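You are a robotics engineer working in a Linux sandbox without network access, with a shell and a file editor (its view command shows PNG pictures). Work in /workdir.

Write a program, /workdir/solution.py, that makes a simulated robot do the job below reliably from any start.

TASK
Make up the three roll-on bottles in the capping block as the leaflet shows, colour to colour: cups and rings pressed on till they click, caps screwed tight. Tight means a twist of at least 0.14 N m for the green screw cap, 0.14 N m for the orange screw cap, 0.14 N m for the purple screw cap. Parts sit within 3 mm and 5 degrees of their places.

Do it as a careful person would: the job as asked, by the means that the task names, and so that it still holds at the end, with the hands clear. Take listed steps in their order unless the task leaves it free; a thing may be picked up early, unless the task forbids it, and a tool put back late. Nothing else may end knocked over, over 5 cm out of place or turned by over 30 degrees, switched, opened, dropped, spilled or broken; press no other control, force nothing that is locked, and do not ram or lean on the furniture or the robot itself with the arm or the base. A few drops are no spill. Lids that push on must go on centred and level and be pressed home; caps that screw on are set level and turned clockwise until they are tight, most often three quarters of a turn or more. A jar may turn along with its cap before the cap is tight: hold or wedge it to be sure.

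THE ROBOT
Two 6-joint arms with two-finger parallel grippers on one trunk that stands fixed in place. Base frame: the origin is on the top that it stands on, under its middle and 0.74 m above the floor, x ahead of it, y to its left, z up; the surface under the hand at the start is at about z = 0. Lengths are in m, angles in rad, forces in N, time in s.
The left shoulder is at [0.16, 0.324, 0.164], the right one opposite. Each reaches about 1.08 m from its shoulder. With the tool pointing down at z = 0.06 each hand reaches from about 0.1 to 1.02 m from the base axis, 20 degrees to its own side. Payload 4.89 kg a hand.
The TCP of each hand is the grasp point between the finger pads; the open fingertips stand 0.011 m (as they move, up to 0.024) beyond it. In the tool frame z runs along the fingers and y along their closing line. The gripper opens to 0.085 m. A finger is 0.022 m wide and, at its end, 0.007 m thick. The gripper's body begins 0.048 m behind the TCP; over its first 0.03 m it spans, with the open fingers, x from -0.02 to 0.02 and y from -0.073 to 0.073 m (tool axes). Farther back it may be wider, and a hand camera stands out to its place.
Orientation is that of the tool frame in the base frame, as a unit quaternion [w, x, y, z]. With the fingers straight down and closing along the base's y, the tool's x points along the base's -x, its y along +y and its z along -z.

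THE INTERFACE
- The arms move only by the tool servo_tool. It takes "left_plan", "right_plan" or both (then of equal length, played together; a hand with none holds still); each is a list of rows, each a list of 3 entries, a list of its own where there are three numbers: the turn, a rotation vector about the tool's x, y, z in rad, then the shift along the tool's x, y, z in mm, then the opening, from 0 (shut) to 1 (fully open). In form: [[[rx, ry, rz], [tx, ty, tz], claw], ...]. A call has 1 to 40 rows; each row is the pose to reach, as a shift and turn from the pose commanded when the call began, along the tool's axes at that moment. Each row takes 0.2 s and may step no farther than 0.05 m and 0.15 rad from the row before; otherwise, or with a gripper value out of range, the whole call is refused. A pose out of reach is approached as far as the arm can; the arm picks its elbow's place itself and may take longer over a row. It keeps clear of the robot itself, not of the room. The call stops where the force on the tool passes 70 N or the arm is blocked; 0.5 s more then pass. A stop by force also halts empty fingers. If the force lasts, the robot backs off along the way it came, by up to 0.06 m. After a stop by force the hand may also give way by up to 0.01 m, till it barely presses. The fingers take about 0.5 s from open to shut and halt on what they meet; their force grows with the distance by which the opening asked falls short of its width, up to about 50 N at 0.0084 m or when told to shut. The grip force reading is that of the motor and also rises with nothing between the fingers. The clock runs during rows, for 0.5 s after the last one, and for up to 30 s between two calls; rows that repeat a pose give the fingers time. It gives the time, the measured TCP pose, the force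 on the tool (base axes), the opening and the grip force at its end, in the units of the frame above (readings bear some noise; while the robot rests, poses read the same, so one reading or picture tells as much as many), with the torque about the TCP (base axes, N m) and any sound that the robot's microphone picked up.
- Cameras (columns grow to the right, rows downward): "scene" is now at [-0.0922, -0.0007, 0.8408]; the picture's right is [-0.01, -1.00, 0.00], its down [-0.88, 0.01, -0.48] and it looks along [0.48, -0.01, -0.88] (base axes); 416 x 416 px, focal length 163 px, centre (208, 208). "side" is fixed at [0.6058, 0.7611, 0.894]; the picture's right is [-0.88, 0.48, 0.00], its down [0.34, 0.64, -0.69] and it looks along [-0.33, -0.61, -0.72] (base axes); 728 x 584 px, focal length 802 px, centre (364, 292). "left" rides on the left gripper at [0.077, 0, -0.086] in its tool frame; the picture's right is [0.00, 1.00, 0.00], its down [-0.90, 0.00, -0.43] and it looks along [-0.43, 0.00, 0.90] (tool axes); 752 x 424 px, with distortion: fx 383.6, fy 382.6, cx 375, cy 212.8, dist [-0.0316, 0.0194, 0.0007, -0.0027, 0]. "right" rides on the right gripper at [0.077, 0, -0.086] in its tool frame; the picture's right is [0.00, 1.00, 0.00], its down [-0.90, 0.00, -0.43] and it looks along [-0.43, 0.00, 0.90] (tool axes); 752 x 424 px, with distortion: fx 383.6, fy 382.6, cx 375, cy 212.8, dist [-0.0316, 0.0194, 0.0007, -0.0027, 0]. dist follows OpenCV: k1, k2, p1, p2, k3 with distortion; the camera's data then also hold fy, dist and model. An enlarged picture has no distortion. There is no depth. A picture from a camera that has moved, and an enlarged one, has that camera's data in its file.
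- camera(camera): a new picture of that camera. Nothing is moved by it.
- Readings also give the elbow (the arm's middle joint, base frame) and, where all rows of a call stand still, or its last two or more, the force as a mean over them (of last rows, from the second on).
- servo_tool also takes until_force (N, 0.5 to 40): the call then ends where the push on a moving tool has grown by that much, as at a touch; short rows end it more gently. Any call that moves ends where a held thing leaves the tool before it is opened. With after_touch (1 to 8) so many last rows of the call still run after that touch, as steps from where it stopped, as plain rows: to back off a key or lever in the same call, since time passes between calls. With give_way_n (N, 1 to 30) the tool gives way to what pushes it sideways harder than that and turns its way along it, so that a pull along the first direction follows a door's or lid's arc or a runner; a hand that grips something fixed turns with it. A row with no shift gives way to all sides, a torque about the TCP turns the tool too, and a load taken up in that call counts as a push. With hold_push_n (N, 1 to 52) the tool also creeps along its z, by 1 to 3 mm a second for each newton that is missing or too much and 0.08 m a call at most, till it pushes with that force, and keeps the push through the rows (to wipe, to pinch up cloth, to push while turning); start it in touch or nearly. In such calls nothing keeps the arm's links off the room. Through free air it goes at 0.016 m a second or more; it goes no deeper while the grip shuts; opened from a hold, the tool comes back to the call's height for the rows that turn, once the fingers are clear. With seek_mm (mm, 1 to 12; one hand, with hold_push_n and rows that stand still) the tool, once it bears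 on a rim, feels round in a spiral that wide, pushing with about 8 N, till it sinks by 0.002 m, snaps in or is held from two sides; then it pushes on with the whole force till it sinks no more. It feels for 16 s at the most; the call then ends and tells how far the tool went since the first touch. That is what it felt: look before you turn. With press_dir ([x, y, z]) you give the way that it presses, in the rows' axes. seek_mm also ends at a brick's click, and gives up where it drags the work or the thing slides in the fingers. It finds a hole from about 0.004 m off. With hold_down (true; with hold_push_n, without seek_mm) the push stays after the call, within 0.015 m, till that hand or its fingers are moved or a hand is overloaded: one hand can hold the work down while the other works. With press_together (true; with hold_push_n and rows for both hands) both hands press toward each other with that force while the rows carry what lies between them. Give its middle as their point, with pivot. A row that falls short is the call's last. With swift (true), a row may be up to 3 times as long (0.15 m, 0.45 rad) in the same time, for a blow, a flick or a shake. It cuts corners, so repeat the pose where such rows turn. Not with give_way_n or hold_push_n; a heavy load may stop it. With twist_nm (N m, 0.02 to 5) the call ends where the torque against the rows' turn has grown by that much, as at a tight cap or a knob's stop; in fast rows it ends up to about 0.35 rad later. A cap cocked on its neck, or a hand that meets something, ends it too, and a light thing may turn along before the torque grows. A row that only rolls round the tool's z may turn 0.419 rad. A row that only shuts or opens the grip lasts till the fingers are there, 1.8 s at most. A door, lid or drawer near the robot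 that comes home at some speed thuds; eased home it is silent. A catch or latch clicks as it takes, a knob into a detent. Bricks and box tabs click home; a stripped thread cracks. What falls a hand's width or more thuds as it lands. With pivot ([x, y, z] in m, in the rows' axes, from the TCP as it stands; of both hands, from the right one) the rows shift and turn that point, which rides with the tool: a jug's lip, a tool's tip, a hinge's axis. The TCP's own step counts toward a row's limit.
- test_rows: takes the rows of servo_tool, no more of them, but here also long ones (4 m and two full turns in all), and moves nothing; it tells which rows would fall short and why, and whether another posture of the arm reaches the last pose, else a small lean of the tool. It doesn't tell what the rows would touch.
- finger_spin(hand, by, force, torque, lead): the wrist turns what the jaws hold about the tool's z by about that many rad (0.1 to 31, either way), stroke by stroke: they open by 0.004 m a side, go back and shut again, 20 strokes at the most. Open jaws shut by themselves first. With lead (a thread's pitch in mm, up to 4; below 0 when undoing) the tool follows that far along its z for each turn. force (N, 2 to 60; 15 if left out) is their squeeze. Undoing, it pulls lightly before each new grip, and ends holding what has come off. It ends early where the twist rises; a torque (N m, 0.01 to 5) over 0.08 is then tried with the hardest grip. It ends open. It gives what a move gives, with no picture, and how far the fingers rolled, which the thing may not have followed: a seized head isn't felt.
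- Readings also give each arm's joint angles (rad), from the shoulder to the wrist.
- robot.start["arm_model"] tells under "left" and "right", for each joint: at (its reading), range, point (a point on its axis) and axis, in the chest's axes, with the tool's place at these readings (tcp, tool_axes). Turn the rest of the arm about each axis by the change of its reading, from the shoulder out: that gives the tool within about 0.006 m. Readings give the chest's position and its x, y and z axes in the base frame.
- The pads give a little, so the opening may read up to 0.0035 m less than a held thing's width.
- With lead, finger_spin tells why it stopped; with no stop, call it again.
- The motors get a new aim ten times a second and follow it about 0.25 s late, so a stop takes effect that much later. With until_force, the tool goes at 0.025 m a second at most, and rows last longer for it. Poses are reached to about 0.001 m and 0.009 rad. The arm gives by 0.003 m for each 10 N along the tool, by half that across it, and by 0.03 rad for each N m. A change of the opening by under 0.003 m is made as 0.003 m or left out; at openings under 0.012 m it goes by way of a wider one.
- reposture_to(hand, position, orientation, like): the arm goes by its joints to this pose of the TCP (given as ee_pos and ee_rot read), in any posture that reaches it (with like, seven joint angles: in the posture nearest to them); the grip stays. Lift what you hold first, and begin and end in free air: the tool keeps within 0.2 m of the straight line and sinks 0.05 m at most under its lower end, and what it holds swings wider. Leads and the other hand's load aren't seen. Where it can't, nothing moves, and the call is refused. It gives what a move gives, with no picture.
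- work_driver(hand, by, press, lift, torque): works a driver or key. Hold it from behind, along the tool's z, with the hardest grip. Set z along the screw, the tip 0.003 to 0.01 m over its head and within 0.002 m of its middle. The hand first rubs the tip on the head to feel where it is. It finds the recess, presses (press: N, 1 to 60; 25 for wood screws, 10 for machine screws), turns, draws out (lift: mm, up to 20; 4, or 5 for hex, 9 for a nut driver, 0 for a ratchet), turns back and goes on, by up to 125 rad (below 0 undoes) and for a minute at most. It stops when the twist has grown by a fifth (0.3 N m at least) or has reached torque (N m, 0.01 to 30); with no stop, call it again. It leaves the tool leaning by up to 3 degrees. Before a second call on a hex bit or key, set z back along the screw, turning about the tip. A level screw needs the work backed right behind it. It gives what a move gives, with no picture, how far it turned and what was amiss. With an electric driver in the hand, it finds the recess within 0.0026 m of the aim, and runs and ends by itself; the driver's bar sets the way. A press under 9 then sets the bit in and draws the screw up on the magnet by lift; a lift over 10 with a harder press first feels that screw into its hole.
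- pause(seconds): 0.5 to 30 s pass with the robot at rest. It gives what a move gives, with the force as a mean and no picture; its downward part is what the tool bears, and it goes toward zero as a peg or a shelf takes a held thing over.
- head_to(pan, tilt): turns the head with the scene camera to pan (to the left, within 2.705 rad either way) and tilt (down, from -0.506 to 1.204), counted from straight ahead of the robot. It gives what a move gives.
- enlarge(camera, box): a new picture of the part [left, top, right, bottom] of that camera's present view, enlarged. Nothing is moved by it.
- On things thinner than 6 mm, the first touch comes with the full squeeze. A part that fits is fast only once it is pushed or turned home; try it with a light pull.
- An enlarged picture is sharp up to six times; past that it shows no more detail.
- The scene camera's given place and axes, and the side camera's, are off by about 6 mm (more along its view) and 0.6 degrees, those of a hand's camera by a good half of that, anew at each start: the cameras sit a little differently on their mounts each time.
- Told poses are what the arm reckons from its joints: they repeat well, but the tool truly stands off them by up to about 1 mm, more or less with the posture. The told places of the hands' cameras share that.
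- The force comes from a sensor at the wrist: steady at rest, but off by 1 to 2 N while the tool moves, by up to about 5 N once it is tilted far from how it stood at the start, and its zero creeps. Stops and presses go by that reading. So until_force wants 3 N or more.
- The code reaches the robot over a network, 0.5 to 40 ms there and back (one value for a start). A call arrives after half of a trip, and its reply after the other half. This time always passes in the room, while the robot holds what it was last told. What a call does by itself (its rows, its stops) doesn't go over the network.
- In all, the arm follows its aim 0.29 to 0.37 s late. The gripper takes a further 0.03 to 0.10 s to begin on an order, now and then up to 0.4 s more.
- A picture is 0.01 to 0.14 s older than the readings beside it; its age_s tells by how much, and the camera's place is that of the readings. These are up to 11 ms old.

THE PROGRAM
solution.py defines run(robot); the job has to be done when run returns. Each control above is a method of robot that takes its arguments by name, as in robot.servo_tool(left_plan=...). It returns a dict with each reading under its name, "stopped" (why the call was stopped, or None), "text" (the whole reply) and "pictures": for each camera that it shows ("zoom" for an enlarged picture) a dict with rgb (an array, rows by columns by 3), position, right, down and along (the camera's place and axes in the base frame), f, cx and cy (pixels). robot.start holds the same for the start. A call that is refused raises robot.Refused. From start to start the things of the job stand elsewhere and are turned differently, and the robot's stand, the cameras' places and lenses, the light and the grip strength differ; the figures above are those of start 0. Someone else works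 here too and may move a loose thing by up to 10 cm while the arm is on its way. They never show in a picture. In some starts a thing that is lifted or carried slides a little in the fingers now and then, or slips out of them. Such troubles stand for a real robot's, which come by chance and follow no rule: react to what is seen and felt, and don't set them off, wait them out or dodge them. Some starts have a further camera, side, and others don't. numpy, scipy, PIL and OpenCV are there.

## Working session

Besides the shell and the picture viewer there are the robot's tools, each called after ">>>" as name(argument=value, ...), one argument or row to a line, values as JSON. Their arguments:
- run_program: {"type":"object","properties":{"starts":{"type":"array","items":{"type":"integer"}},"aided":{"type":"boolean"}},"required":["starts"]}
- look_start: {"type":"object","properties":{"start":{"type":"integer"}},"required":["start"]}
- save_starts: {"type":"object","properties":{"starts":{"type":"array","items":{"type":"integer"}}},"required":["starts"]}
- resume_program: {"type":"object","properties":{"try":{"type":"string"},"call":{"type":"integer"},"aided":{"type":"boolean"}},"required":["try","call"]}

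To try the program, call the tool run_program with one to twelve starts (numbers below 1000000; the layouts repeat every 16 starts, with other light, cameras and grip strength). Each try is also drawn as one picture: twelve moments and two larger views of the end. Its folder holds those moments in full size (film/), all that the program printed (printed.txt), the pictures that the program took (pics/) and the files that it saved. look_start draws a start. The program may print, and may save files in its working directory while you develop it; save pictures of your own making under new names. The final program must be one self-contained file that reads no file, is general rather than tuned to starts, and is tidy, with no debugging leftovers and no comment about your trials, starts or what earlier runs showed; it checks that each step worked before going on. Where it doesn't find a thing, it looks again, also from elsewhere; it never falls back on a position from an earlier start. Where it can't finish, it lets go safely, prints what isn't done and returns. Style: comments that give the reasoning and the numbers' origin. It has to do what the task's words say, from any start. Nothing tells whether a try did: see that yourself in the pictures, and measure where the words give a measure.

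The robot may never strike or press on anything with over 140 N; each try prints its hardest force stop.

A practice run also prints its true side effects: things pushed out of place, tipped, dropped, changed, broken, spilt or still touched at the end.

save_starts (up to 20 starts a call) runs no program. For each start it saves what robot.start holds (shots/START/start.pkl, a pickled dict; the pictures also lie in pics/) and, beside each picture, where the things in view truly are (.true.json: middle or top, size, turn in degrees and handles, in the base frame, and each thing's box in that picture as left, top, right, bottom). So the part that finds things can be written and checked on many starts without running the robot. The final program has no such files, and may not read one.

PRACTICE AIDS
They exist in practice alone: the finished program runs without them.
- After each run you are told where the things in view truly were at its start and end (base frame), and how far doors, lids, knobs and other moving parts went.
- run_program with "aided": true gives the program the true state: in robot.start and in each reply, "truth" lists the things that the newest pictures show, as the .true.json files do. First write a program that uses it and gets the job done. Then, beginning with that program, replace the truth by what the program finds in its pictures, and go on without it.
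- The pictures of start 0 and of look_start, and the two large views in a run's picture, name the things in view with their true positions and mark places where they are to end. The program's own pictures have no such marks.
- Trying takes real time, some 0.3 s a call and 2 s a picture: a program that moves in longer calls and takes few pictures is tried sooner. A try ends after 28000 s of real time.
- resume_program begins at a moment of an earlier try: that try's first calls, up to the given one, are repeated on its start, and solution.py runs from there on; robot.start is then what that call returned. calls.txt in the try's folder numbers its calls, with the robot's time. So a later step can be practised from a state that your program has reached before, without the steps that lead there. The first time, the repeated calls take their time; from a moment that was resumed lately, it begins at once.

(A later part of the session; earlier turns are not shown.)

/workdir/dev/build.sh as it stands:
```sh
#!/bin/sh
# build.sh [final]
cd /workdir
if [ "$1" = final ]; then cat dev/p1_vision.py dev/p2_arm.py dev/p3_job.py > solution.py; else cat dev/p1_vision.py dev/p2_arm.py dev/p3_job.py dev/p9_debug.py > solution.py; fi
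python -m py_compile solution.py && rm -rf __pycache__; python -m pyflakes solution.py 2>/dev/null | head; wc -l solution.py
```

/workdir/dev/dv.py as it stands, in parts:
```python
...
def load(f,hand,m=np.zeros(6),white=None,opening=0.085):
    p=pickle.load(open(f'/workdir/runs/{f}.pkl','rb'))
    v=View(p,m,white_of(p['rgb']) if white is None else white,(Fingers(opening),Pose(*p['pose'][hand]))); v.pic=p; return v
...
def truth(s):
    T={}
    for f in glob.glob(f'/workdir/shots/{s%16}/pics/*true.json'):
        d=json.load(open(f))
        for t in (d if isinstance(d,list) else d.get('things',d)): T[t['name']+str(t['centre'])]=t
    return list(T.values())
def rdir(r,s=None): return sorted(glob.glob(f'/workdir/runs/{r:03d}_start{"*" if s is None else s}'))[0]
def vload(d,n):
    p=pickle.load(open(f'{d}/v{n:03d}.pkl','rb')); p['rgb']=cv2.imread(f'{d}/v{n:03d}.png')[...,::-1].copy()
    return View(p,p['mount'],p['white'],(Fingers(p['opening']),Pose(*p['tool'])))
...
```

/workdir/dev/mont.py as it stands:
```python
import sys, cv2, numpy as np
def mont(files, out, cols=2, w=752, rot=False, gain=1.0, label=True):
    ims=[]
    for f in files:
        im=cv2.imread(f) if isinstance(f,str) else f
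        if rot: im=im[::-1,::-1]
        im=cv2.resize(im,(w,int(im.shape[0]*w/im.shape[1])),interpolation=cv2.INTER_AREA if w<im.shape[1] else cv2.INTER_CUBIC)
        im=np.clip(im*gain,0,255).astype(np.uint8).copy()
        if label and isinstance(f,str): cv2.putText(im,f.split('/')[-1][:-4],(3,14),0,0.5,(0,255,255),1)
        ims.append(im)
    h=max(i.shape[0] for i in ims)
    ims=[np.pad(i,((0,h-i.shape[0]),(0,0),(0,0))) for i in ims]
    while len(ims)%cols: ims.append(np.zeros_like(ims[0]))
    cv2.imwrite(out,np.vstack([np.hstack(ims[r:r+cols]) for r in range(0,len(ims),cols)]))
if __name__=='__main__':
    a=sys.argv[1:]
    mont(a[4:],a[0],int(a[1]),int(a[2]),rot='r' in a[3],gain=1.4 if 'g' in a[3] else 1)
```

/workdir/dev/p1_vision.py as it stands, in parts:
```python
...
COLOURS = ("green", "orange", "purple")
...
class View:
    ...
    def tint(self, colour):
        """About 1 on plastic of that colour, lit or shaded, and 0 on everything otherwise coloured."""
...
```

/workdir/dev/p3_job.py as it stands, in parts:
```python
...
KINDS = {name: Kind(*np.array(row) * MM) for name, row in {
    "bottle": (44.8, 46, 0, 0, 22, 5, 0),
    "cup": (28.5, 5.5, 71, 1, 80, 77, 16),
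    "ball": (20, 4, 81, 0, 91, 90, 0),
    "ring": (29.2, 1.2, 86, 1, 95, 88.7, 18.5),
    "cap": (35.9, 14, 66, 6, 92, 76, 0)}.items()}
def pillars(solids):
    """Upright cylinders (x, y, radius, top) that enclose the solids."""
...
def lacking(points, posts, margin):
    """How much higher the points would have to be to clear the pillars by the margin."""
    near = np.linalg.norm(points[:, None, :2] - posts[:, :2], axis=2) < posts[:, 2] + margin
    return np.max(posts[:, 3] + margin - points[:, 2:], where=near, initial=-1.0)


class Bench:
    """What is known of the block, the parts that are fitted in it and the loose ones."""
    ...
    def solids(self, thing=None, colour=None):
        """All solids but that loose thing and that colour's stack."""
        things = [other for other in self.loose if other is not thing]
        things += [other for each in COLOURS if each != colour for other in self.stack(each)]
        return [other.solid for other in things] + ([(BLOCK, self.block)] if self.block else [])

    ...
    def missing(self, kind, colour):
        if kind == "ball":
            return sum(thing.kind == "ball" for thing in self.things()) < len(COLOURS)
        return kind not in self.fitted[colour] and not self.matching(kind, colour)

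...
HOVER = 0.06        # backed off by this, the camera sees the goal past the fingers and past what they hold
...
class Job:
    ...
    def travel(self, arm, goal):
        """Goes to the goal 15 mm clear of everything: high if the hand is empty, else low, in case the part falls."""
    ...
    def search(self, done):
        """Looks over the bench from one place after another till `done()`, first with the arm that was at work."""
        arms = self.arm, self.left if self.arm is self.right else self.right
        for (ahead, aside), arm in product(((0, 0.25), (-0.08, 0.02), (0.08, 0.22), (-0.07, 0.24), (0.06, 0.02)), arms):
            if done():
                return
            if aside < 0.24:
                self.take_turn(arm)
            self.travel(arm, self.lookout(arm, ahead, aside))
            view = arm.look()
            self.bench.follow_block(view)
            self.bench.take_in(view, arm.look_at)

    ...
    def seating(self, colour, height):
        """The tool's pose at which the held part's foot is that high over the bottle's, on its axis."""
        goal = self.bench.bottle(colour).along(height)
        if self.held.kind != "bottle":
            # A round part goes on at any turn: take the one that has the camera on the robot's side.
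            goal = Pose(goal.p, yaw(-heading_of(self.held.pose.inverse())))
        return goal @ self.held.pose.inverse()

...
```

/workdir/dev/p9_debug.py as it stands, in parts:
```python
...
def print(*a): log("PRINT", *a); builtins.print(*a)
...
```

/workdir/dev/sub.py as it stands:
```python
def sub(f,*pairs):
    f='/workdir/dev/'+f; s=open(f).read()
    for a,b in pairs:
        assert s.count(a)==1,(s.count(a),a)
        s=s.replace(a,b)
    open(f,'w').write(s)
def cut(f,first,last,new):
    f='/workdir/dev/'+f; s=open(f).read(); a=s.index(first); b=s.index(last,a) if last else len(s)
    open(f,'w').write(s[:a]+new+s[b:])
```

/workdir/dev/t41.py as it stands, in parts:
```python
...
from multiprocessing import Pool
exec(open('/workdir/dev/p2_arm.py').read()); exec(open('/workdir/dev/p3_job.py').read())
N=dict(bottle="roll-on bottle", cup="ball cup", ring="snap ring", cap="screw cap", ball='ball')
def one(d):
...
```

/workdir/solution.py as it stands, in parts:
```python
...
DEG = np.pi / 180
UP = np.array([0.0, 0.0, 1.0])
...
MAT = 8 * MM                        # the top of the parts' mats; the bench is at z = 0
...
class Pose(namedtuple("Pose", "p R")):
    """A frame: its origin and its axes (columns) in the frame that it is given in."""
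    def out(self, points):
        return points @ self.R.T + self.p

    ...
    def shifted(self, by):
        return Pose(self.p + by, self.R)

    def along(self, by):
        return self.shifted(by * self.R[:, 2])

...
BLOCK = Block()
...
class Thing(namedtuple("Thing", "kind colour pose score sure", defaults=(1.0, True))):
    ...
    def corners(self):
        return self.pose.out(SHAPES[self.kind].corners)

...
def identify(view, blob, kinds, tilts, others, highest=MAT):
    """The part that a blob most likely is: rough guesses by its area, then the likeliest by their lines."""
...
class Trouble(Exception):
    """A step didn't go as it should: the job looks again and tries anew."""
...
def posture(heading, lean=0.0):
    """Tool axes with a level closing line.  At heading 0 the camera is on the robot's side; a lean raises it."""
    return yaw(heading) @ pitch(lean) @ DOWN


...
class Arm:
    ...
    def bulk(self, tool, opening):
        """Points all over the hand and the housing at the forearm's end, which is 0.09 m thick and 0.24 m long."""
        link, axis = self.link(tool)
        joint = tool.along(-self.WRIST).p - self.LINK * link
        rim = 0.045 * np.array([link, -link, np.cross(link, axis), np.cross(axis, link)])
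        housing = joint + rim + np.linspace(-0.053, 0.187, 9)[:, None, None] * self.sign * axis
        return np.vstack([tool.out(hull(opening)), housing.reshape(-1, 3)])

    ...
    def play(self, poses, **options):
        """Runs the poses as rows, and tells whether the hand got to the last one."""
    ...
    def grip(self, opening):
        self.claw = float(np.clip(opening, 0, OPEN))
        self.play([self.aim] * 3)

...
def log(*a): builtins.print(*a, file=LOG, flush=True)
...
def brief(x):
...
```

```bash
cd /workdir/dev && sed -i 's/^    err=\[\]$/    err=[]\n    if not b.loose: return d+" none"/' t41.py && time python t41.py 018 019 020 2>&1 | tail -30; cat e20.py | head -70
```

```text
/018_start1 views 2 found 15 minscore 0.62 maxerr 3.0
018_start10 views 2 found 15 minscore 0.64 maxerr 4.8
018_start11 views 3 found 15 minscore 0.34 maxerr 3.7
018_start12 views 4 found 15 minscore 0.40 maxerr 4.0
018_start13 views 2 found 15 minscore 0.47 maxerr 5.1
018_start14 views 2 found 15 minscore 0.51 maxerr 5.2
/018_start4 views 2 found 15 minscore 0.57 maxerr 5.2
/018_start5 views 2 found 15 minscore 0.50 maxerr 5.9
/workdir/runs/018_start6 none
/018_start7 views 3 found 15 minscore 0.47 maxerr 2.8
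/018_start8 views 2 found 15 minscore 0.60 maxerr 85.7
/018_start9 views 2 found 15 minscore 0.56 maxerr 4.3
019_start16 views 4 found 15 minscore 0.57 maxerr 3.0
019_start17 views 4 found 15 minscore 0.52 maxerr 6.0
019_start19 views 4 found 15 minscore 0.48 maxerr 6.0
019_start22 views 4 found 15 minscore 0.59 maxerr 5.0
019_start23 views 4 found 15 minscore 0.55 maxerr 4.2
019_start25 views 4 found 15 minscore 0.51 maxerr 4.4
019_start27 views 4 found 15 minscore 0.51 maxerr 4.3
019_start28 views 4 found 15 minscore 0.41 maxerr 3.9
020_start35 views 2 found 15 minscore 0.34 maxerr 4.4
020_start38 views 2 found 14 minscore 0.54 maxerr 4.1
020_start39 views 4 found 14 minscore 0.43 maxerr 4.7
020_start41 views 2 found 15 minscore 0.54 maxerr 3.2
020_start42 views 2 found 15 minscore 0.52 maxerr 5.8
020_start44 views 4 found 14 minscore 0.52 maxerr 4.5

NAMES = dict(bottle="roll-on bottle", cup="ball cup", ball="roller ball", ring="snap ring", cap="screw cap")
def _run(robot):
    job = Job(robot); bench = job.bench
    job.prepare()
    rng = np.random.default_rng(int(abs(job.left.mount[0]) * 1e9) % 100000)
    bottles_in = rng.random() < 0.5
    for kind in ("bottle", "cup", "ring", "cap", "ball"):
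        for colour in COLOURS:
            try:
                if kind == "bottle" and bottles_in:
                    job.fit_part(kind, colour); continue
                if not bench.matching(kind, colour): continue
                job.pick(kind, colour); arm = job.arm; name = NAMES[kind] if kind == "ball" else colour + " " + NAMES[kind]
                u = rng.choice([rng.uniform(0, 1), 1.0], p=[0.8, 0.2]); goal = bench.pocket(colour).p
                at = arm.aim.p + u * (goal - arm.aim.p); odd = rng.random() < 0.5 and kind != "ball"
                at[2] = rng.uniform(0.09, 0.16) if u < 0.7 else 0.16
                R = posture(-arm.sign * rng.uniform(0.9, 1.6), rng.uniform(40, 68) * DEG) if odd else arm.aim.R
                if odd: at[2] = max(at[2], 0.15); at[1] = np.clip(at[1], -0.28, 0.28)
                job.travel(arm, Pose(at, R))
                by = unit((goal - at) * [1, 1, 0]) * (0.012 if u < 0.9 else 0)
                arm.claw += 0.02
                arm.play([arm.aim.shifted(by * k) for k in (1, 2, 3, 3, 3)])
                job.held = None
                job.rig.call("pause", seconds=3)
                ns = []; seen = None
                def note(view):
                    ns.append(view.picture["n"])
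                    ts = [t for t in pickle.load(open(f"v{ns[-1]:03d}.pkl", "rb"))["truth"] or [] if t["name"] == name]
                    ts = [t for t in ts if all(flat(np.array(t["centre"]) - o.middle) > 0.008 for o in bench.matching("ball", "white"))] if kind == "ball" else ts
                    return min(ts, key=lambda t: flat(np.array(t["centre"]) - at)) if ts else None
                arm.move(arm.aim.shifted(0.04 * UP))
                job.travel(arm, Pose(np.r_[at[:2], 0.29], posture(0, 15 * DEG)))
                seen = note(arm.look())
                if seen and 0.15 < seen["centre"][0] < 0.5 and -0.36 < seen["centre"][1] < 0.5 and seen["centre"][2] > 0:
                    c = np.array(seen["centre"]); arm.claw = 0.055
                    job.travel(arm, Pose(np.r_[c[:2] + rng.normal(0, 0.004, 2), max(c[2] + 0.085, 0.135 if abs(c[1] - bench.block.p[1]) < 0.16 or kind == "bottle" else 0)], DOWN))
                    seen = note(arm.look()) or seen
                    ns.append(arm.look_at([(Shape([(0, 0), (50, 0), (50, 1), (0, 1)] if kind == "bottle" else [(0, 0), (30, 0), (30, 1), (0, 1)]), Pose(np.array(seen["centre"]), np.eye(3)))]).picture["n"])
                    arm.move(arm.aim.shifted(0.04 * UP))
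                log("DROP", kind, colour, f"u={u:.2f} odd={odd} from", (at / MM).round(), ns, seen and (seen["centre"], seen["tilt"], seen["yaw"]))
                pickle.dump(dict(kind=kind, colour=colour, views=ns, truth=seen, odd=odd, at=at, block=tuple(bench.block), slots=bench.slots, room=job.room,
                                 things=[(t.kind, t.colour, tuple(t.pose)) for t in bench.things()]), open("drops.pkl", "ab"))
            except Trouble as t:
                log("TROUBLE", t); job.held = None; job.arm.grip(0.07); job.arm.move(job.arm.aim.shifted(0.08 * UP))
real	2m16.502s
user	4m20.415s
sys	0m2.152s
```

```bash
cd /workdir/dev && cat > t42.py <<'E'
from t41 import *
import t41
_r=Bench.recognise
def rec(self,view,colour,kinds):
    r=_r(self,view,colour,kinds); print('  ',colour,kinds,[(t.kind,round(t.score,2),(t.middle*1000).round().tolist()) for t in r if t.kind and t.score<0.5]); return r
Bench.recognise=rec
_t=Bench.take_in
def ti(self,v,e):
    _t(self,v,e); print(' missing',[(k,c) for k,c in product(KINDS,COLOURS) if self.missing(k,c)][:6]); t41.LAST=self
Bench.take_in=ti
for d in sys.argv[1:]:
    print(one('/workdir/runs/'+d))
    if d.endswith('t8'): print([(t.kind,t.colour,(t.middle*1000).round().tolist()) for t in t41.LAST.loose]); print([(x['name'],x['centre']) for x in truth(8)])
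E
python t42.py 020_start38 020_start39 020_start44 018_start8 | grep -v '\[\]$' | cut -c1-1400
```

```text
   purple ['bottle', 'cup', 'ring', 'cap'] [('bottle', np.float64(0.29), [421.0, 336.0, 46.0])]
 missing [('bottle', 'purple'), ('ring', 'green'), ('ring', 'orange'), ('ring', 'purple'), ('cap', 'green'), ('cap', 'orange')]
 missing [('bottle', 'purple')]
020_start38 views 2 found 14 minscore 0.54 maxerr 4.1
 missing [('bottle', 'purple'), ('ring', 'green'), ('ring', 'orange'), ('ring', 'purple'), ('cap', 'green'), ('cap', 'orange')]
   green ['ring', 'cap'] [('ring', np.float64(0.43), [328.0, -434.0, 5.0])]
   purple ['bottle', 'ring', 'cap'] [('ring', np.float64(0.47), [321.0, -348.0, 3.0])]
 missing [('bottle', 'purple')]
 missing [('bottle', 'purple')]
 missing [('bottle', 'purple')]
020_start39 views 4 found 14 minscore 0.43 maxerr 4.7
 missing [('bottle', 'purple'), ('ring', 'green'), ('ring', 'orange'), ('ring', 'purple'), ('cap', 'green'), ('cap', 'orange')]
 missing [('bottle', 'purple')]
 missing [('bottle', 'purple')]
 missing [('bottle', 'purple')]
020_start44 views 4 found 14 minscore 0.52 maxerr 4.5
   orange ['bottle', 'cup', 'ring', 'cap'] [('ring', np.float64(0.06), [576.0, 41.0, 14.0])]
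 missing [('ring', 'green'), ('ring', 'orange'), ('ring', 'purple'), ('cap', 'green'), ('cap', 'orange'), ('cap', 'purple')]
/018_start8 views 2 found 15 minscore 0.60 maxerr 85.7
[('bottle', 'orange', [405.0, 173.0, 48.0]), ('cup', 'purple', [308.0, 243.0, 18.0]), ('ball', 'white', [237.0, 144.0, 18.0]), ('ball', 'white', [209.0, 313.0, 20.0]), ('ball', 'white', [223.0, 229.0, 18.0]), ('bottle', 'green', [391.0, 257.0, 48.0]), ('cup', 'orange', [293.0, 327.0, 18.0]), ('bottle', 'purple', [377.0, 341.0, 48.0]), ('cup', 'green', [322.0, 158.0, 18.0]), ('ring', 'purple', [284.0, -335.0, 14.0]), ('cap', 'orange', [393.0, -421.0, 30.0]), ('ring', 'orange', [285.0, -250.0, 14.0]), ('cap', 'green', [394.0, -336.0, 30.0]), ('ring', 'green', [283.0, -420.0, 14.0]), ('cap', 'purple', [395.0, -251.0, 30.0])]
[('green roll-on bottle', [0.392, 0.257, 0.048]), ('orange roll-on bottle', [0.405, 0.173, 0.048]), ('roller ball', [0.224, 0.229, 0.022]), ('purple roll-on bottle', [0.378, 0.341, 0.048]), ('roller ball', [0.238, 0.146, 0.022]), ('green ball cup', [0.322, 0.159, 0.018]), ('green snap ring', [0.283, -0.42, 0.014]), ('green screw cap', [0.394, -0.336, 0.03]), ('orange ball cup', [0.294, 0.327, 0.018]), ('orange snap ring', [0.285, -0.25, 0.014]), ('orange screw cap', [0.393, -0.421, 0.03]), ('purple ball cup', [0.308, 0.243, 0.018]), ('purple snap ring', [0.284, -0.335, 0.014]), ('purple screw cap', [0.395, -0.251, 0.03]), ('leaflet', [0.59, 0.125, 0.133]), ('capping block', [0.345, -0.05, 0.018])]
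```

```bash
cd /workdir/dev && python - <<'E'
from dv import *
ims=[]
for s in (38,39,44):
    d=rdir(20,s)
    ns=[int(f[-7:-4]) for f in sorted(glob.glob(d+'/v0[2-6]*.pkl'))]
    ns=[n for n in ns if abs(pickle.load(open(f'{d}/v{n:03d}.pkl','rb'))['tool'][0][2]-0.29)<0.005]
    print(s,ns,[t['centre'] for t in truth(s) if t['name'].startswith('purple roll')])
    v=vload(d,ns[0]); ims.append(np.hstack([v.rgb[...,::-1],np.dstack([v.tint('purple')*255]*3)]).astype(np.uint8))
cv2.imwrite('/workdir/view/b.png',np.vstack(ims))
E
grep -n "NEW <purple bottle" ../runs/020_start{38,39,44}/log.txt | cut -c1-150
```

```text
38 [23, 25] [[0.421, 0.336, 0.048]]
39 [23, 25, 28, 31, 34] [[0.447, 0.376, 0.048]]
44 [23, 25, 28, 31, 34] [[0.427, 0.356, 0.048]]
../runs/020_start38/log.txt:42:    NEW <purple bottle [420.7 335.2   8. ] h=0.1 lean=[0. 0.] mid=[420.7 335.2  48. ] tilt=0 s=0.61>
../runs/020_start39/log.txt:63:    NEW <purple bottle [445.3 375.7   8. ] h=4.9 lean=[-0.  0.] mid=[445.3 375.7  48. ] tilt=0 s=1.21>
../runs/020_start44/log.txt:63:    NEW <purple bottle [427.  356.2   8. ] h=1.4 lean=[-0. -0.] mid=[427.  356.2  48. ] tilt=0 s=1.17>
```

View /workdir/view/b.png

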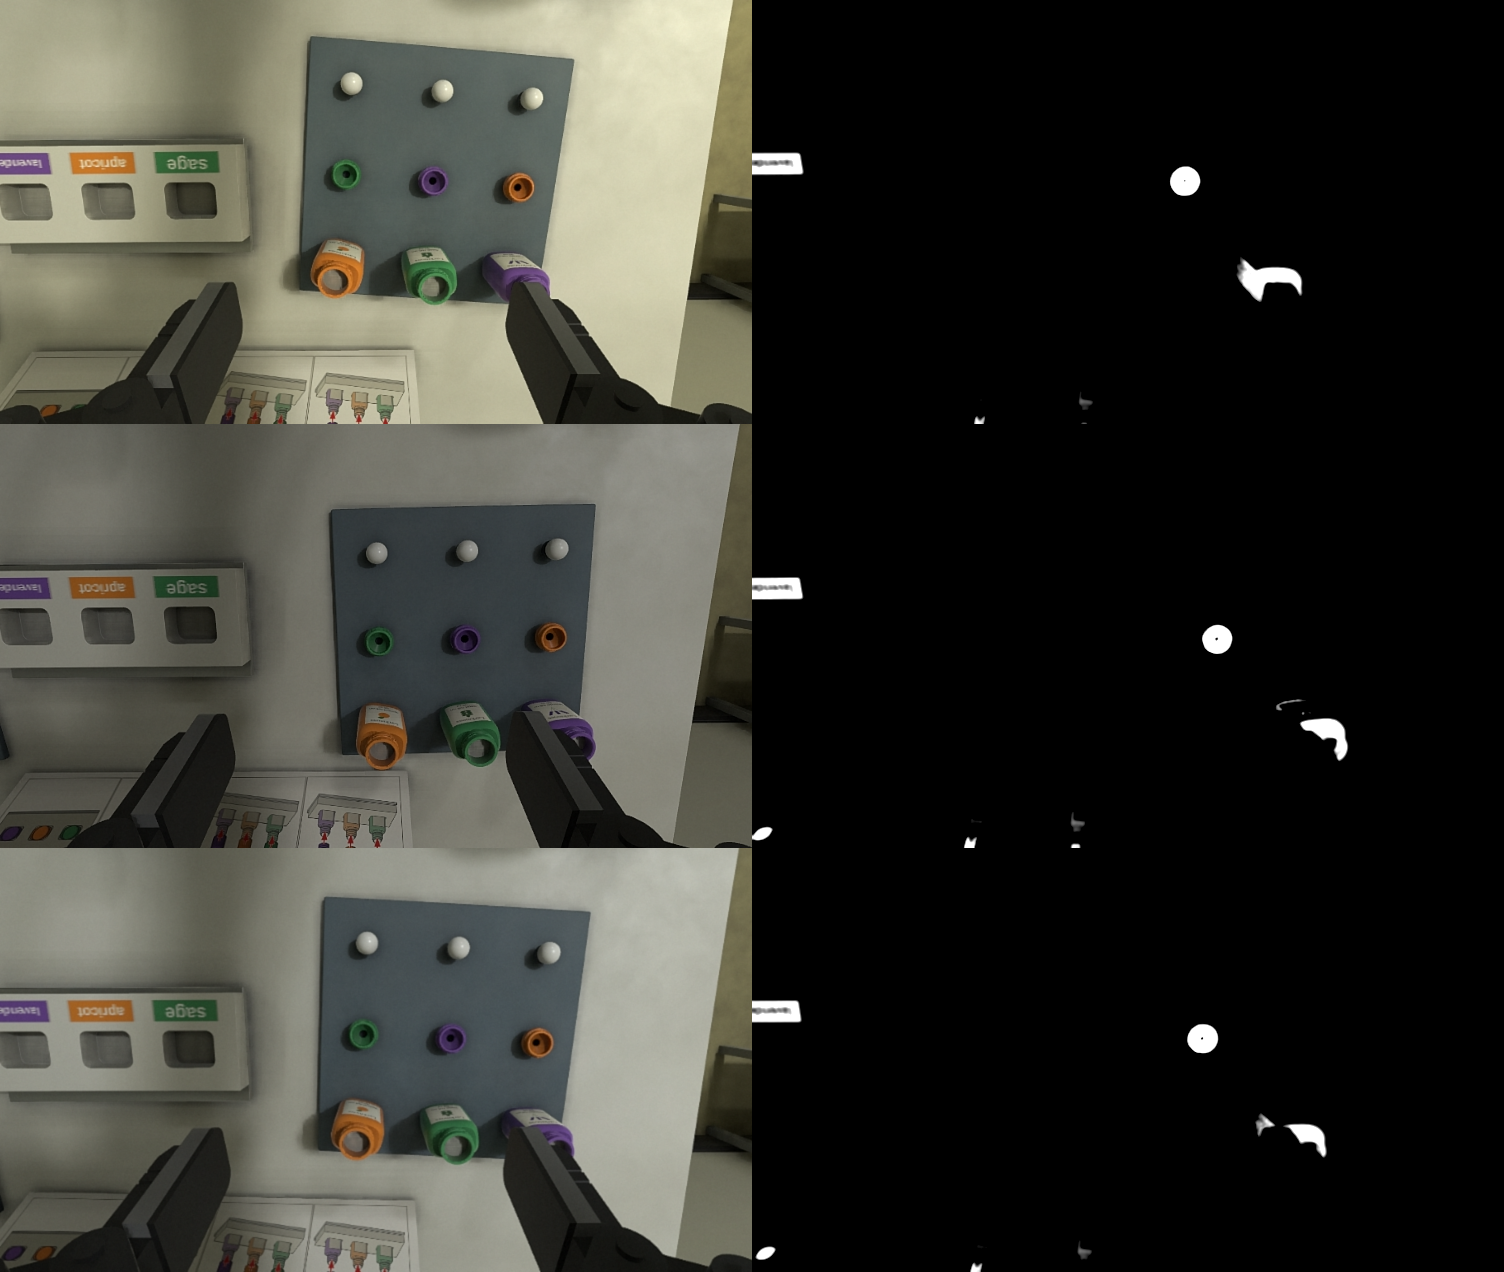

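```bash
cd /workdir/dev && python - <<'E'
from sub import *
sub('p3_job.py',('((0, 0.25), (-0.08, 0.02), (0.08, 0.22), (-0.07, 0.24), (0.06, 0.02))','((0, 0.25), (0.08, 0.22), (-0.08, 0.02), (-0.07, 0.24), (0.06, 0.02))'))
E
cat > p8_drop.py <<'E'

# ================= development only: forced drops
_set_in = Job.set_in; DROPS = {}
def set_in(self, arm, colour):
    if not DROPS:
        rng = DROPS["rng"] = np.random.default_rng(int(abs(self.left.mount[0]) * 1e9) % 100000)
        DROPS["todo"] = {(k, c) for k, n in PLAN.items() for c in rng.permutation(COLOURS)[:n]}
    rng, kind = DROPS["rng"], self.held.kind
    if (kind, colour) not in DROPS["todo"]: return _set_in(self, arm, colour)
    DROPS["todo"].remove((kind, colour))
    goal = self.seating(colour, KINDS[kind].rim).along(-HOVER + 0.01)
    u = rng.uniform(0.1, 0.9); at = arm.aim.p + u * (goal.p - arm.aim.p); odd = rng.random() < 0.8 and kind != "ball"
    at[1] = np.clip(at[1], self.bench.centre[1] - 0.25, 0.3)
    R = posture(-arm.sign * rng.uniform(0.3, 1.7), rng.uniform(40, 62) * DEG) if odd else arm.aim.R
    tool = Pose(at, R); pts = np.vstack([arm.bulk(tool, arm.claw + 0.02), tool.out(self.held.corners[::8])])
    tool = tool.shifted(max(lacking(pts, pillars(self.bench.solids()), 0.02), MAT + 0.02 - pts[:, 2].min()) * UP)
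    self.travel(arm, tool)
    log("FORCED DROP", kind, colour, f"u={u:.2f} odd={odd}", brief(tool))
    claw = arm.claw; arm.claw += 0.02; arm.play([arm.aim] * 4); arm.play([arm.aim.along(-0.02), arm.aim.along(-0.04)] + [arm.aim.along(-0.04)] * 2)
    arm.grip(claw)
    raise Trouble("forced drop")
Job.set_in = set_in
PLAN = dict(bottle=3, cup=1, ball=1, ring=1, cap=1)
E
cd .. && sh dev/build.sh && cat dev/p8_drop.py >> solution.py && cat dev/lg.sh
```

```text
1649 solution.py
#!/bin/sh
# lg.sh RUNDIR [from-regex] [n lines] : compact log
grep -v -e truth -e 'locate' -e 'search(' -e 'take_in ' -e 'measure ->' -e 'measure(' -e 'see_held(' -e 'see_stack(' -e ' camera ' -e ' enlarge ' -e 'pick(' -e 'pick ->' -e 'choose_grasp(' /workdir/runs/$1*/log.txt | sed -e 's/^ *//' -e "s/'stopped': \"stopped in //" -e 's/the force on the tool changed by as much.*/touch/' -e "s/{'until_force': \([0-9]*\)}/uf\1/" -e 's/  */ /g' -e 's/lean=\[-*0\. -*0\.\]//' -e 's/ j7=[-0-9.]*//' | awk -v pat="$2" 'f||$0~pat{f=1;print}' | cut -c1-${W:-190} | head -${3:-100}
```

>>> run_program(
  starts=[48,49,51,54,58,61],
  aided=true,
)

```text
start 48: the program ran to its end; ended at 3137 s after 924 calls; force stops 0; side effects: none; picture: runs/021_start48/film.png
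truly, at the start (base frame, m): green roll-on bottle middle [0.419, 0.235, 0.048], turned -92.0 degrees; roller ball middle [0.266, 0.348, 0.022], turned 170.0 degrees; orange roll-on bottle middle [0.405, 0.152, 0.048], turned -111.0 degrees; roller ball middle [0.252, 0.264, 0.022], turned 170.0 degrees; purple roll-on bottle middle [0.434, 0.319, 0.048], turned -96.0 degrees; roller ball middle [0.237, 0.181, 0.022], turned 170.0 degrees; green ball cup middle [0.321, 0.166, 0.018], turned -100.0 degrees; green snap ring middle [0.309, -0.415, 0.014], turned -88.0 degrees; green screw cap middle [0.416, -0.327, 0.03], turned -88.0 degrees; orange ball cup middle [0.35, 0.334, 0.018], turned -100.0 degrees; orange snap ring middle [0.303, -0.245, 0.014], turned -88.0 degrees; orange screw cap middle [0.418, -0.412, 0.03], turned -88.0 degrees; purple ball cup middle [0.336, 0.25, 0.018], turned -100.0 degrees; purple snap ring middle [0.306, -0.33, 0.014], turned -88.0 degrees; purple screw cap middle [0.413, -0.242, 0.03], turned -88.0 degrees; leaflet middle [0.607, 0.042, 0.133], turned -91.0 degrees
truly, at the end (base frame, m): green roll-on bottle middle [0.103, 0.012, 0.017], turned -117.0 degrees; roller ball middle [0.266, 0.348, 0.022], turned 170.0 degrees; orange roll-on bottle middle [0.432, -0.044, 0.017], turned 5.0 degrees; roller ball middle [0.252, 0.264, 0.022], turned 170.0 degrees; purple roll-on bottle middle [0.185, -0.066, 0.017], turned -37.0 degrees; roller ball middle [0.237, 0.181, 0.022], turned 170.0 degrees; green ball cup middle [0.321, 0.166, 0.018], turned -100.0 degrees; green snap ring middle [0.309, -0.415, 0.014], turned -88.0 degrees; green screw cap middle [0.416, -0.327, 0.03], turned -88.0 degrees; orange ball cup middle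 [0.35, 0.334, 0.018], turned -100.0 degrees; orange snap ring middle [0.303, -0.245, 0.014], turned -88.0 degrees; orange screw cap middle [0.418, -0.412, 0.03], turned -88.0 degrees; purple ball cup middle [0.336, 0.25, 0.018], turned -100.0 degrees; purple snap ring middle [0.306, -0.33, 0.014], turned -88.0 degrees; purple screw cap middle [0.413, -0.242, 0.03], turned -88.0 degrees; parts board middle [0.366, -0.328, 0.004], turned -88.0 degrees
purple bottle: the left hand was stopped: stopped in row 5 (left hand): the held thing left the tool; the commanded pose is now the measured one
purple bottle: forced drop
purple bottle: the left hand was stopped: out of reach
purple bottle: the left hand was stopped: out of reach
purple bottle: the left hand was stopped: out of reach
purple bottle: the left hand was stopped: out of reach
purple bottle: the left hand was stopped: out of reach
orange bottle: forced drop
orange bottle: the fingers meet something
orange bottle: the fingers meet something
orange bottle: the fingers meet something
orange bottle: the fingers meet something
orange bottle: the fingers meet something
orange bottle: the fingers meet something
green bottle: forced drop
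green bottle: how it lies can't be made out
green bottle: how it lies can't be made out
green bottle: it can't be stood up
green bottle: it can't be stood up
green bottle: it can't be stood up
green bottle: it can't be stood up
green: not done: bottle, cup, ball, ring, cap
orange: not done: bottle, cup, ball, ring, cap
purple: not done: bottle, cup, ball, ring, cap

start 49: the program ran to its end; ended at 1570 s after 791 calls; force stops 0; side effects: none; picture: runs/021_start49/film.png
truly, at the start (base frame, m): green roll-on bottle middle [0.391, 0.284, 0.048], turned -69.0 degrees; orange roll-on bottle middle [0.41, 0.201, 0.048], turned -88.0 degrees; roller ball middle [0.226, 0.245, 0.022], turned -167.0 degrees; purple roll-on bottle middle [0.372, 0.367, 0.048], turned -73.0 degrees; roller ball middle [0.245, 0.163, 0.022], turned -167.0 degrees; green ball cup middle [0.327, 0.182, 0.018], turned -77.0 degrees; green snap ring middle [0.302, -0.433, 0.014], turned -89.0 degrees; green screw cap middle [0.411, -0.347, 0.03], turned -89.0 degrees; orange ball cup middle [0.289, 0.347, 0.018], turned -77.0 degrees; orange snap ring middle [0.3, -0.263, 0.014], turned -89.0 degrees; orange screw cap middle [0.412, -0.432, 0.03], turned -89.0 degrees; purple ball cup middle [0.308, 0.265, 0.018], turned -77.0 degrees; purple snap ring middle [0.301, -0.348, 0.014], turned -89.0 degrees; purple screw cap middle [0.41, -0.262, 0.03], turned -89.0 degrees; leaflet middle [0.605, 0.095, 0.133], turned -93.0 degrees; capping block middle [0.345, -0.05, 0.018], turned -90.0 degrees
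truly, at the end (base frame, m): green roll-on bottle middle [0.391, 0.284, 0.048], turned -69.0 degrees; roller ball middle [0.206, 0.328, 0.022], turned -167.0 degrees; orange roll-on bottle middle [0.176, 0.009, 0.017], turned -165.0 degrees; roller ball middle [0.226, 0.245, 0.022], turned -167.0 degrees; purple roll-on bottle middle [0.345, -0.128, 0.054], turned -90.0 degrees; roller ball middle [0.345, -0.128, 0.105], turned -92.0 degrees; green ball cup middle [0.328, 0.182, 0.018], turned -77.0 degrees; green snap ring middle [0.302, -0.433, 0.014], turned -89.0 degrees; green screw cap middle [0.411, -0.347, 0.03], turned -89.0 degrees; orange ball cup middle [0.289, 0.347, 0.018], turned -77.0 degrees; orange snap ring middle [0.3, -0.263, 0.014], turned -89.0 degrees; orange screw cap middle [0.412, -0.432, 0.03], turned -89.0 degrees; purple ball cup middle [0.345, -0.128, 0.095], turned -78.0 degrees; purple snap ring middle [0.345, -0.128, 0.105], turned -149.0 degrees; purple screw cap middle [0.345, -0.128, 0.102], turned 118.0 degrees; capping block middle [0.345, -0.05, 0.018], turned -90.0 degrees
purple bottle: forced drop
orange bottle: forced drop
orange bottle: it can't be stood up
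orange bottle: the left hand was stopped: out of reach
orange bottle: the left hand was stopped: out of reach
orange bottle: the left hand was stopped: out of reach
orange bottle: the left hand was stopped: out of reach
orange bottle: the left hand was stopped: out of reach
green bottle: the left hand was stopped: out of reach
green bottle: the left hand was stopped: out of reach
green bottle: the left hand was stopped: out of reach
green bottle: the left hand was stopped: out of reach
green bottle: the left hand was stopped: out of reach
green bottle: the left hand was stopped: out of reach
green bottle: the left hand was stopped: out of reach
purple ball: forced drop
purple cap: forced drop
green: not done: bottle, cup, ball, ring, cap
orange: not done: bottle, cup, ball, ring, cap
purple: done

start 51: the program ran to its end; ended at 1656 s after 624 calls; force stops 0; side effects: none; picture: runs/021_start51/film.png
truly, at the start (base frame, m): green roll-on bottle middle [0.413, 0.321, 0.048], turned -82.0 degrees; roller ball middle [0.244, 0.407, 0.022], turned 180.0 degrees; orange roll-on bottle middle [0.413, 0.236, 0.048], turned -101.0 degrees; roller ball middle [0.243, 0.322, 0.022], turned 180.0 degrees; purple roll-on bottle middle [0.414, 0.406, 0.048], turned -86.0 degrees; roller ball middle [0.243, 0.237, 0.022], turned 180.0 degrees; green ball cup middle [0.328, 0.237, 0.018], turned -90.0 degrees; green snap ring middle [0.28, -0.398, 0.014], turned -82.0 degrees; green screw cap middle [0.378, -0.299, 0.03], turned -82.0 degrees; orange ball cup middle [0.329, 0.407, 0.018], turned -90.0 degrees; orange snap ring middle [0.257, -0.23, 0.014], turned -82.0 degrees; orange screw cap middle [0.389, -0.383, 0.03], turned -82.0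 degrees; purple ball cup middle [0.328, 0.322, 0.018], turned -90.0 degrees; purple snap ring middle [0.269, -0.314, 0.014], turned -82.0 degrees; purple screw cap middle [0.366, -0.215, 0.03], turned -82.0 degrees; capping block middle [0.345, 0.0, 0.018], turned -90.0 degrees
truly, at the end (base frame, m): green roll-on bottle middle [0.345, 0.078, 0.054], turned -90.0 degrees; roller ball middle [0.345, 0.078, 0.105], turned 148.0 degrees; orange roll-on bottle middle [0.345, -0.001, 0.054], turned -90.0 degrees; roller ball middle [0.345, -0.001, 0.105], turned 140.0 degrees; purple roll-on bottle middle [0.345, -0.078, 0.054], turned -90.0 degrees; roller ball middle [0.345, -0.078, 0.105], turned 133.0 degrees; green ball cup middle [0.345, 0.078, 0.095], turned -122.0 degrees; green snap ring middle [0.345, 0.078, 0.105], turned -117.0 degrees; green screw cap middle [0.619, -0.289, 0.018], turned -68.0 degrees; orange ball cup middle [0.345, -0.001, 0.095], turned -91.0 degrees; orange snap ring middle [0.345, -0.001, 0.105], turned -80.0 degrees; orange screw cap middle [0.345, -0.001, 0.102], turned -149.0 degrees; purple ball cup middle [0.345, -0.078, 0.095], turned -90.0 degrees; purple snap ring middle [0.345, -0.078, 0.105], turned -157.0 degrees; purple screw cap middle [0.345, -0.078, 0.102], turned -80.0 degrees; capping block middle [0.345, 0.0, 0.018], turned -90.0 degrees
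purple bottle: forced drop
orange bottle: it isn't where it was
orange bottle: forced drop
green bottle: forced drop
green cup: forced drop
orange ball: forced drop
green ring: forced drop
green cap: forced drop
green cap: it isn't to be seen
green: not done: cap
orange: done
purple: done

start 54: the program ran to its end; ended at 530 s after 704 calls; force stops 0; side effects: rollon ball1 on the floor; picture: runs/021_start54/film.png
truly, at the start (base frame, m): green roll-on bottle middle [0.414, 0.251, 0.048], turned -87.0 degrees; roller ball middle [0.252, 0.35, 0.022], turned 175.0 degrees; orange roll-on bottle middle [0.408, 0.166, 0.048], turned -106.0 degrees; roller ball middle [0.245, 0.265, 0.022], turned 175.0 degrees; purple roll-on bottle middle [0.421, 0.336, 0.048], turned -91.0 degrees; roller ball middle [0.238, 0.18, 0.022], turned 175.0 degrees; green ball cup middle [0.323, 0.173, 0.018], turned -95.0 degrees; green snap ring middle [0.303, -0.418, 0.014], turned -94.0 degrees; green screw cap middle [0.419, -0.34, 0.03], turned -94.0 degrees; orange ball cup middle [0.337, 0.343, 0.018], turned -95.0 degrees; orange snap ring middle [0.315, -0.248, 0.014], turned -94.0 degrees; orange screw cap middle [0.413, -0.425, 0.03], turned -94.0 degrees; purple ball cup middle [0.33, 0.258, 0.018], turned -95.0 degrees; purple snap ring middle [0.309, -0.333, 0.014], turned -94.0 degrees; purple screw cap middle [0.424, -0.255, 0.03], turned -94.0 degrees; leaflet middle [0.614, 0.033, 0.133], turned -90.0 degrees
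truly, at the end (base frame, m): green roll-on bottle middle [0.411, 0.251, 0.048], turned -83.0 degrees; roller ball middle [0.252, 0.35, 0.022], turned 175.0 degrees; orange roll-on bottle middle [0.359, -0.012, 0.053], turned -169.0 degrees; roller ball middle [-0.179, 0.187, -0.73], turned -164.0 degrees; purple roll-on bottle middle [0.324, 0.217, 0.025], turned 46.0 degrees; roller ball middle [0.238, 0.18, 0.022], turned 175.0 degrees; green ball cup middle [0.256, 0.096, 0.01], turned -94.0 degrees; green snap ring middle [0.303, -0.418, 0.014], turned -94.0 degrees; green screw cap middle [0.419, -0.34, 0.03], turned -94.0 degrees; orange ball cup middle [0.337, 0.343, 0.018], turned -95.0 degrees; orange snap ring middle [0.315, -0.248, 0.014], turned -94.0 degrees; orange screw cap middle [0.413, -0.425, 0.03], turned -94.0 degrees; purple ball cup middle [0.233, 0.304, 0.018], turned -102.0 degrees; purple snap ring middle [0.309, -0.333, 0.014], turned -94.0 degrees; purple screw cap middle [0.424, -0.255, 0.03], turned -94.0 degrees; capping block middle [0.345, -0.05, 0.018], turned -90.0 degrees
purple bottle: forced drop
purple bottle: it is out of reach
purple bottle: it is out of reach
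purple bottle: it is out of reach
purple bottle: it is out of reach
purple bottle: it is out of reach
purple bottle: it is out of reach
orange bottle: forced drop
orange bottle: the left hand was stopped: out of reach
orange bottle: the left hand was stopped: out of reach
orange bottle: the left hand was stopped: out of reach
orange bottle: the left hand was stopped: out of reach
orange bottle: the left hand was stopped: out of reach
orange bottle: the left hand was stopped: out of reach
green bottle: the left hand was stopped: out of reach
green bottle: the left hand was stopped: out of reach
green bottle: the left hand was stopped: out of reach
green bottle: the left hand was stopped: out of reach
green bottle: the left hand was stopped: out of reach
green bottle: the left hand was stopped: out of reach
green bottle: the left hand was stopped: out of reach
green: not done: bottle, cup, ball, ring, cap
orange: not done: bottle, cup, ball, ring, cap
purple: not done: bottle, cup, ball, ring, cap

start 58: the program ran to its end; ended at 1920 s after 768 calls; force stops 0; side effects: none; picture: runs/021_start58/film.png
truly, at the start (base frame, m): green roll-on bottle middle [0.442, 0.172, 0.048], turned -85.0 degrees; roller ball middle [0.277, 0.266, 0.022], turned 177.0 degrees; orange roll-on bottle middle [0.438, 0.087, 0.048], turned -104.0 degrees; roller ball middle [0.273, 0.181, 0.022], turned 177.0 degrees; purple roll-on bottle middle [0.447, 0.257, 0.048], turned -89.0 degrees; green ball cup middle [0.353, 0.092, 0.018], turned -93.0 degrees; green snap ring middle [0.28, -0.468, 0.014], turned -87.0 degrees; green screw cap middle [0.385, -0.377, 0.03], turned -87.0 degrees; orange ball cup middle [0.362, 0.261, 0.018], turned -93.0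 degrees; orange snap ring middle [0.27, -0.299, 0.014], turned -87.0 degrees; orange screw cap middle [0.39, -0.462, 0.03], turned -87.0 degrees; purple ball cup middle [0.357, 0.176, 0.018], turned -93.0 degrees; purple snap ring middle [0.275, -0.383, 0.014], turned -87.0 degrees; purple screw cap middle [0.38, -0.293, 0.03], turned -87.0 degrees; parts board middle [0.335, -0.38, 0.004], turned -87.0 degrees; capping block middle [0.345, -0.1, 0.018], turned -90.0 degrees
truly, at the end (base frame, m): green roll-on bottle middle [0.346, -0.022, 0.054], turned -89.0 degrees; roller ball middle [0.345, -0.1, 0.105], turned 180.0 degrees; orange roll-on bottle middle [0.345, -0.1, 0.054], turned -90.0 degrees; roller ball middle [0.345, -0.178, 0.105], turned -162.0 degrees; purple roll-on bottle middle [0.345, -0.178, 0.054], turned 90.0 degrees; roller ball middle [0.346, -0.022, 0.105], turned -177.0 degrees; green ball cup middle [0.346, -0.022, 0.095], turned -157.0 degrees; green snap ring middle [0.44, -0.218, 0.006], turned -84.0 degrees; green screw cap middle [0.385, -0.378, 0.03], turned -87.0 degrees; orange ball cup middle [0.345, -0.1, 0.095], turned -93.0 degrees; orange snap ring middle [0.345, -0.1, 0.105], turned -91.0 degrees; orange screw cap middle [0.345, -0.1, 0.102], turned -157.0 degrees; purple ball cup middle [0.345, -0.178, 0.095], turned -73.0 degrees; purple snap ring middle [0.345, -0.178, 0.105], turned -131.0 degrees; purple screw cap middle [0.345, -0.178, 0.102], turned -87.0 degrees; capping block middle [0.345, -0.1, 0.018], turned -90.0 degrees
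purple bottle: forced drop
orange bottle: forced drop
green bottle: forced drop
green cup: forced drop
purple ball: forced drop
green ring: forced drop
green ring: the fingers meet something
green ring: the fingers meet something
green ring: the fingers meet something
green ring: the fingers meet something
green ring: the fingers meet something
green ring: the fingers meet something
green: not done: ring, cap
orange: done
purple: done

start 61: the program ran to its end; ended at 312 s after 196 calls; force stops 0; side effects: rollon cup2 on the floor; picture: runs/021_start61/film.png
truly, at the start (base frame, m): green roll-on bottle middle [0.439, 0.244, 0.048], turned -89.0 degrees; roller ball middle [0.28, 0.348, 0.022], turned 173.0 degrees; orange roll-on bottle middle [0.429, 0.16, 0.048], turned -108.0 degrees; roller ball middle [0.27, 0.264, 0.022], turned 173.0 degrees; purple roll-on bottle middle [0.449, 0.329, 0.048], turned -93.0 degrees; roller ball middle [0.26, 0.179, 0.022], turned 173.0 degrees; green ball cup middle [0.345, 0.169, 0.018], turned -97.0 degrees; green snap ring middle [0.336, -0.437, 0.014], turned -86.0 degrees; green screw cap middle [0.44, -0.344, 0.03], turned -86.0 degrees; orange ball cup middle [0.364, 0.338, 0.018], turned -97.0 degrees; orange snap ring middle [0.324, -0.267, 0.014], turned -86.0 degrees; orange screw cap middle [0.446, -0.429, 0.03], turned -86.0 degrees; purple ball cup middle [0.354, 0.254, 0.018], turned -97.0 degrees; purple snap ring middle [0.33, -0.352, 0.014], turned -86.0 degrees; purple screw cap middle [0.433, -0.259, 0.03], turned -86.0 degrees; leaflet middle [0.61, 0.025, 0.133], turned -90.0 degrees
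truly, at the end (base frame, m): green roll-on bottle middle [0.441, 0.245, 0.048], turned -89.0 degrees; roller ball middle [0.28, 0.348, 0.022], turned 173.0 degrees; orange roll-on bottle middle [0.429, 0.16, 0.048], turned -108.0 degrees; roller ball middle [0.27, 0.264, 0.022], turned 173.0 degrees; purple roll-on bottle middle [0.176, 0.01, 0.017], turned 16.0 degrees; roller ball middle [0.26, 0.179, 0.022], turned 173.0 degrees; green ball cup middle [0.345, 0.169, 0.018], turned -97.0 degrees; green snap ring middle [0.336, -0.437, 0.014], turned -86.0 degrees; green screw cap middle [0.44, -0.344, 0.03], turned -86.0 degrees; orange ball cup middle [0.364, 0.338, 0.018], turned -97.0 degrees; orange snap ring middle [0.324, -0.267, 0.014], turned -86.0 degrees; orange screw cap middle [0.446, -0.429, 0.03], turned -86.0 degrees; purple ball cup middle [-0.352, -0.216, -0.726], turned -154.0 degrees; purple snap ring middle [0.33, -0.352, 0.014], turned -86.0 degrees; purple screw cap middle [0.433, -0.259, 0.03], turned -86.0 degrees; capping block middle [0.345, -0.05, 0.018], turned -90.0 degrees
purple bottle: forced drop
purple bottle: the left hand was stopped: out of reach
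purple bottle: the left hand was stopped: out of reach
purple bottle: the left hand was stopped: out of reach
purple bottle: the left hand was stopped: out of reach
purple bottle: the left hand was stopped: out of reach
purple bottle: the left hand was stopped: out of reach
orange bottle: the left hand was stopped: out of reach
orange bottle: the left hand was stopped: out of reach
orange bottle: the left hand was stopped: out of reach
orange bottle: the left hand was stopped: out of reach
orange bottle: the left hand was stopped: out of reach
orange bottle: the left hand was stopped: out of reach
orange bottle: the left hand was stopped: out of reach
green bottle: the left hand was stopped: out of reach
green bottle: the left hand was stopped: out of reach
green bottle: the left hand was stopped: out of reach
green bottle: the left hand was stopped: out of reach
green bottle: the left hand was stopped: out of reach
green bottle: the left hand was stopped: out of reach
green bottle: the left hand was stopped: out of reach
green: not done: bottle, cup, ball, ring, cap
orange: not done: bottle, cup, ball, ring, cap
purple: not done: bottle, cup, ball, ring, cap
```

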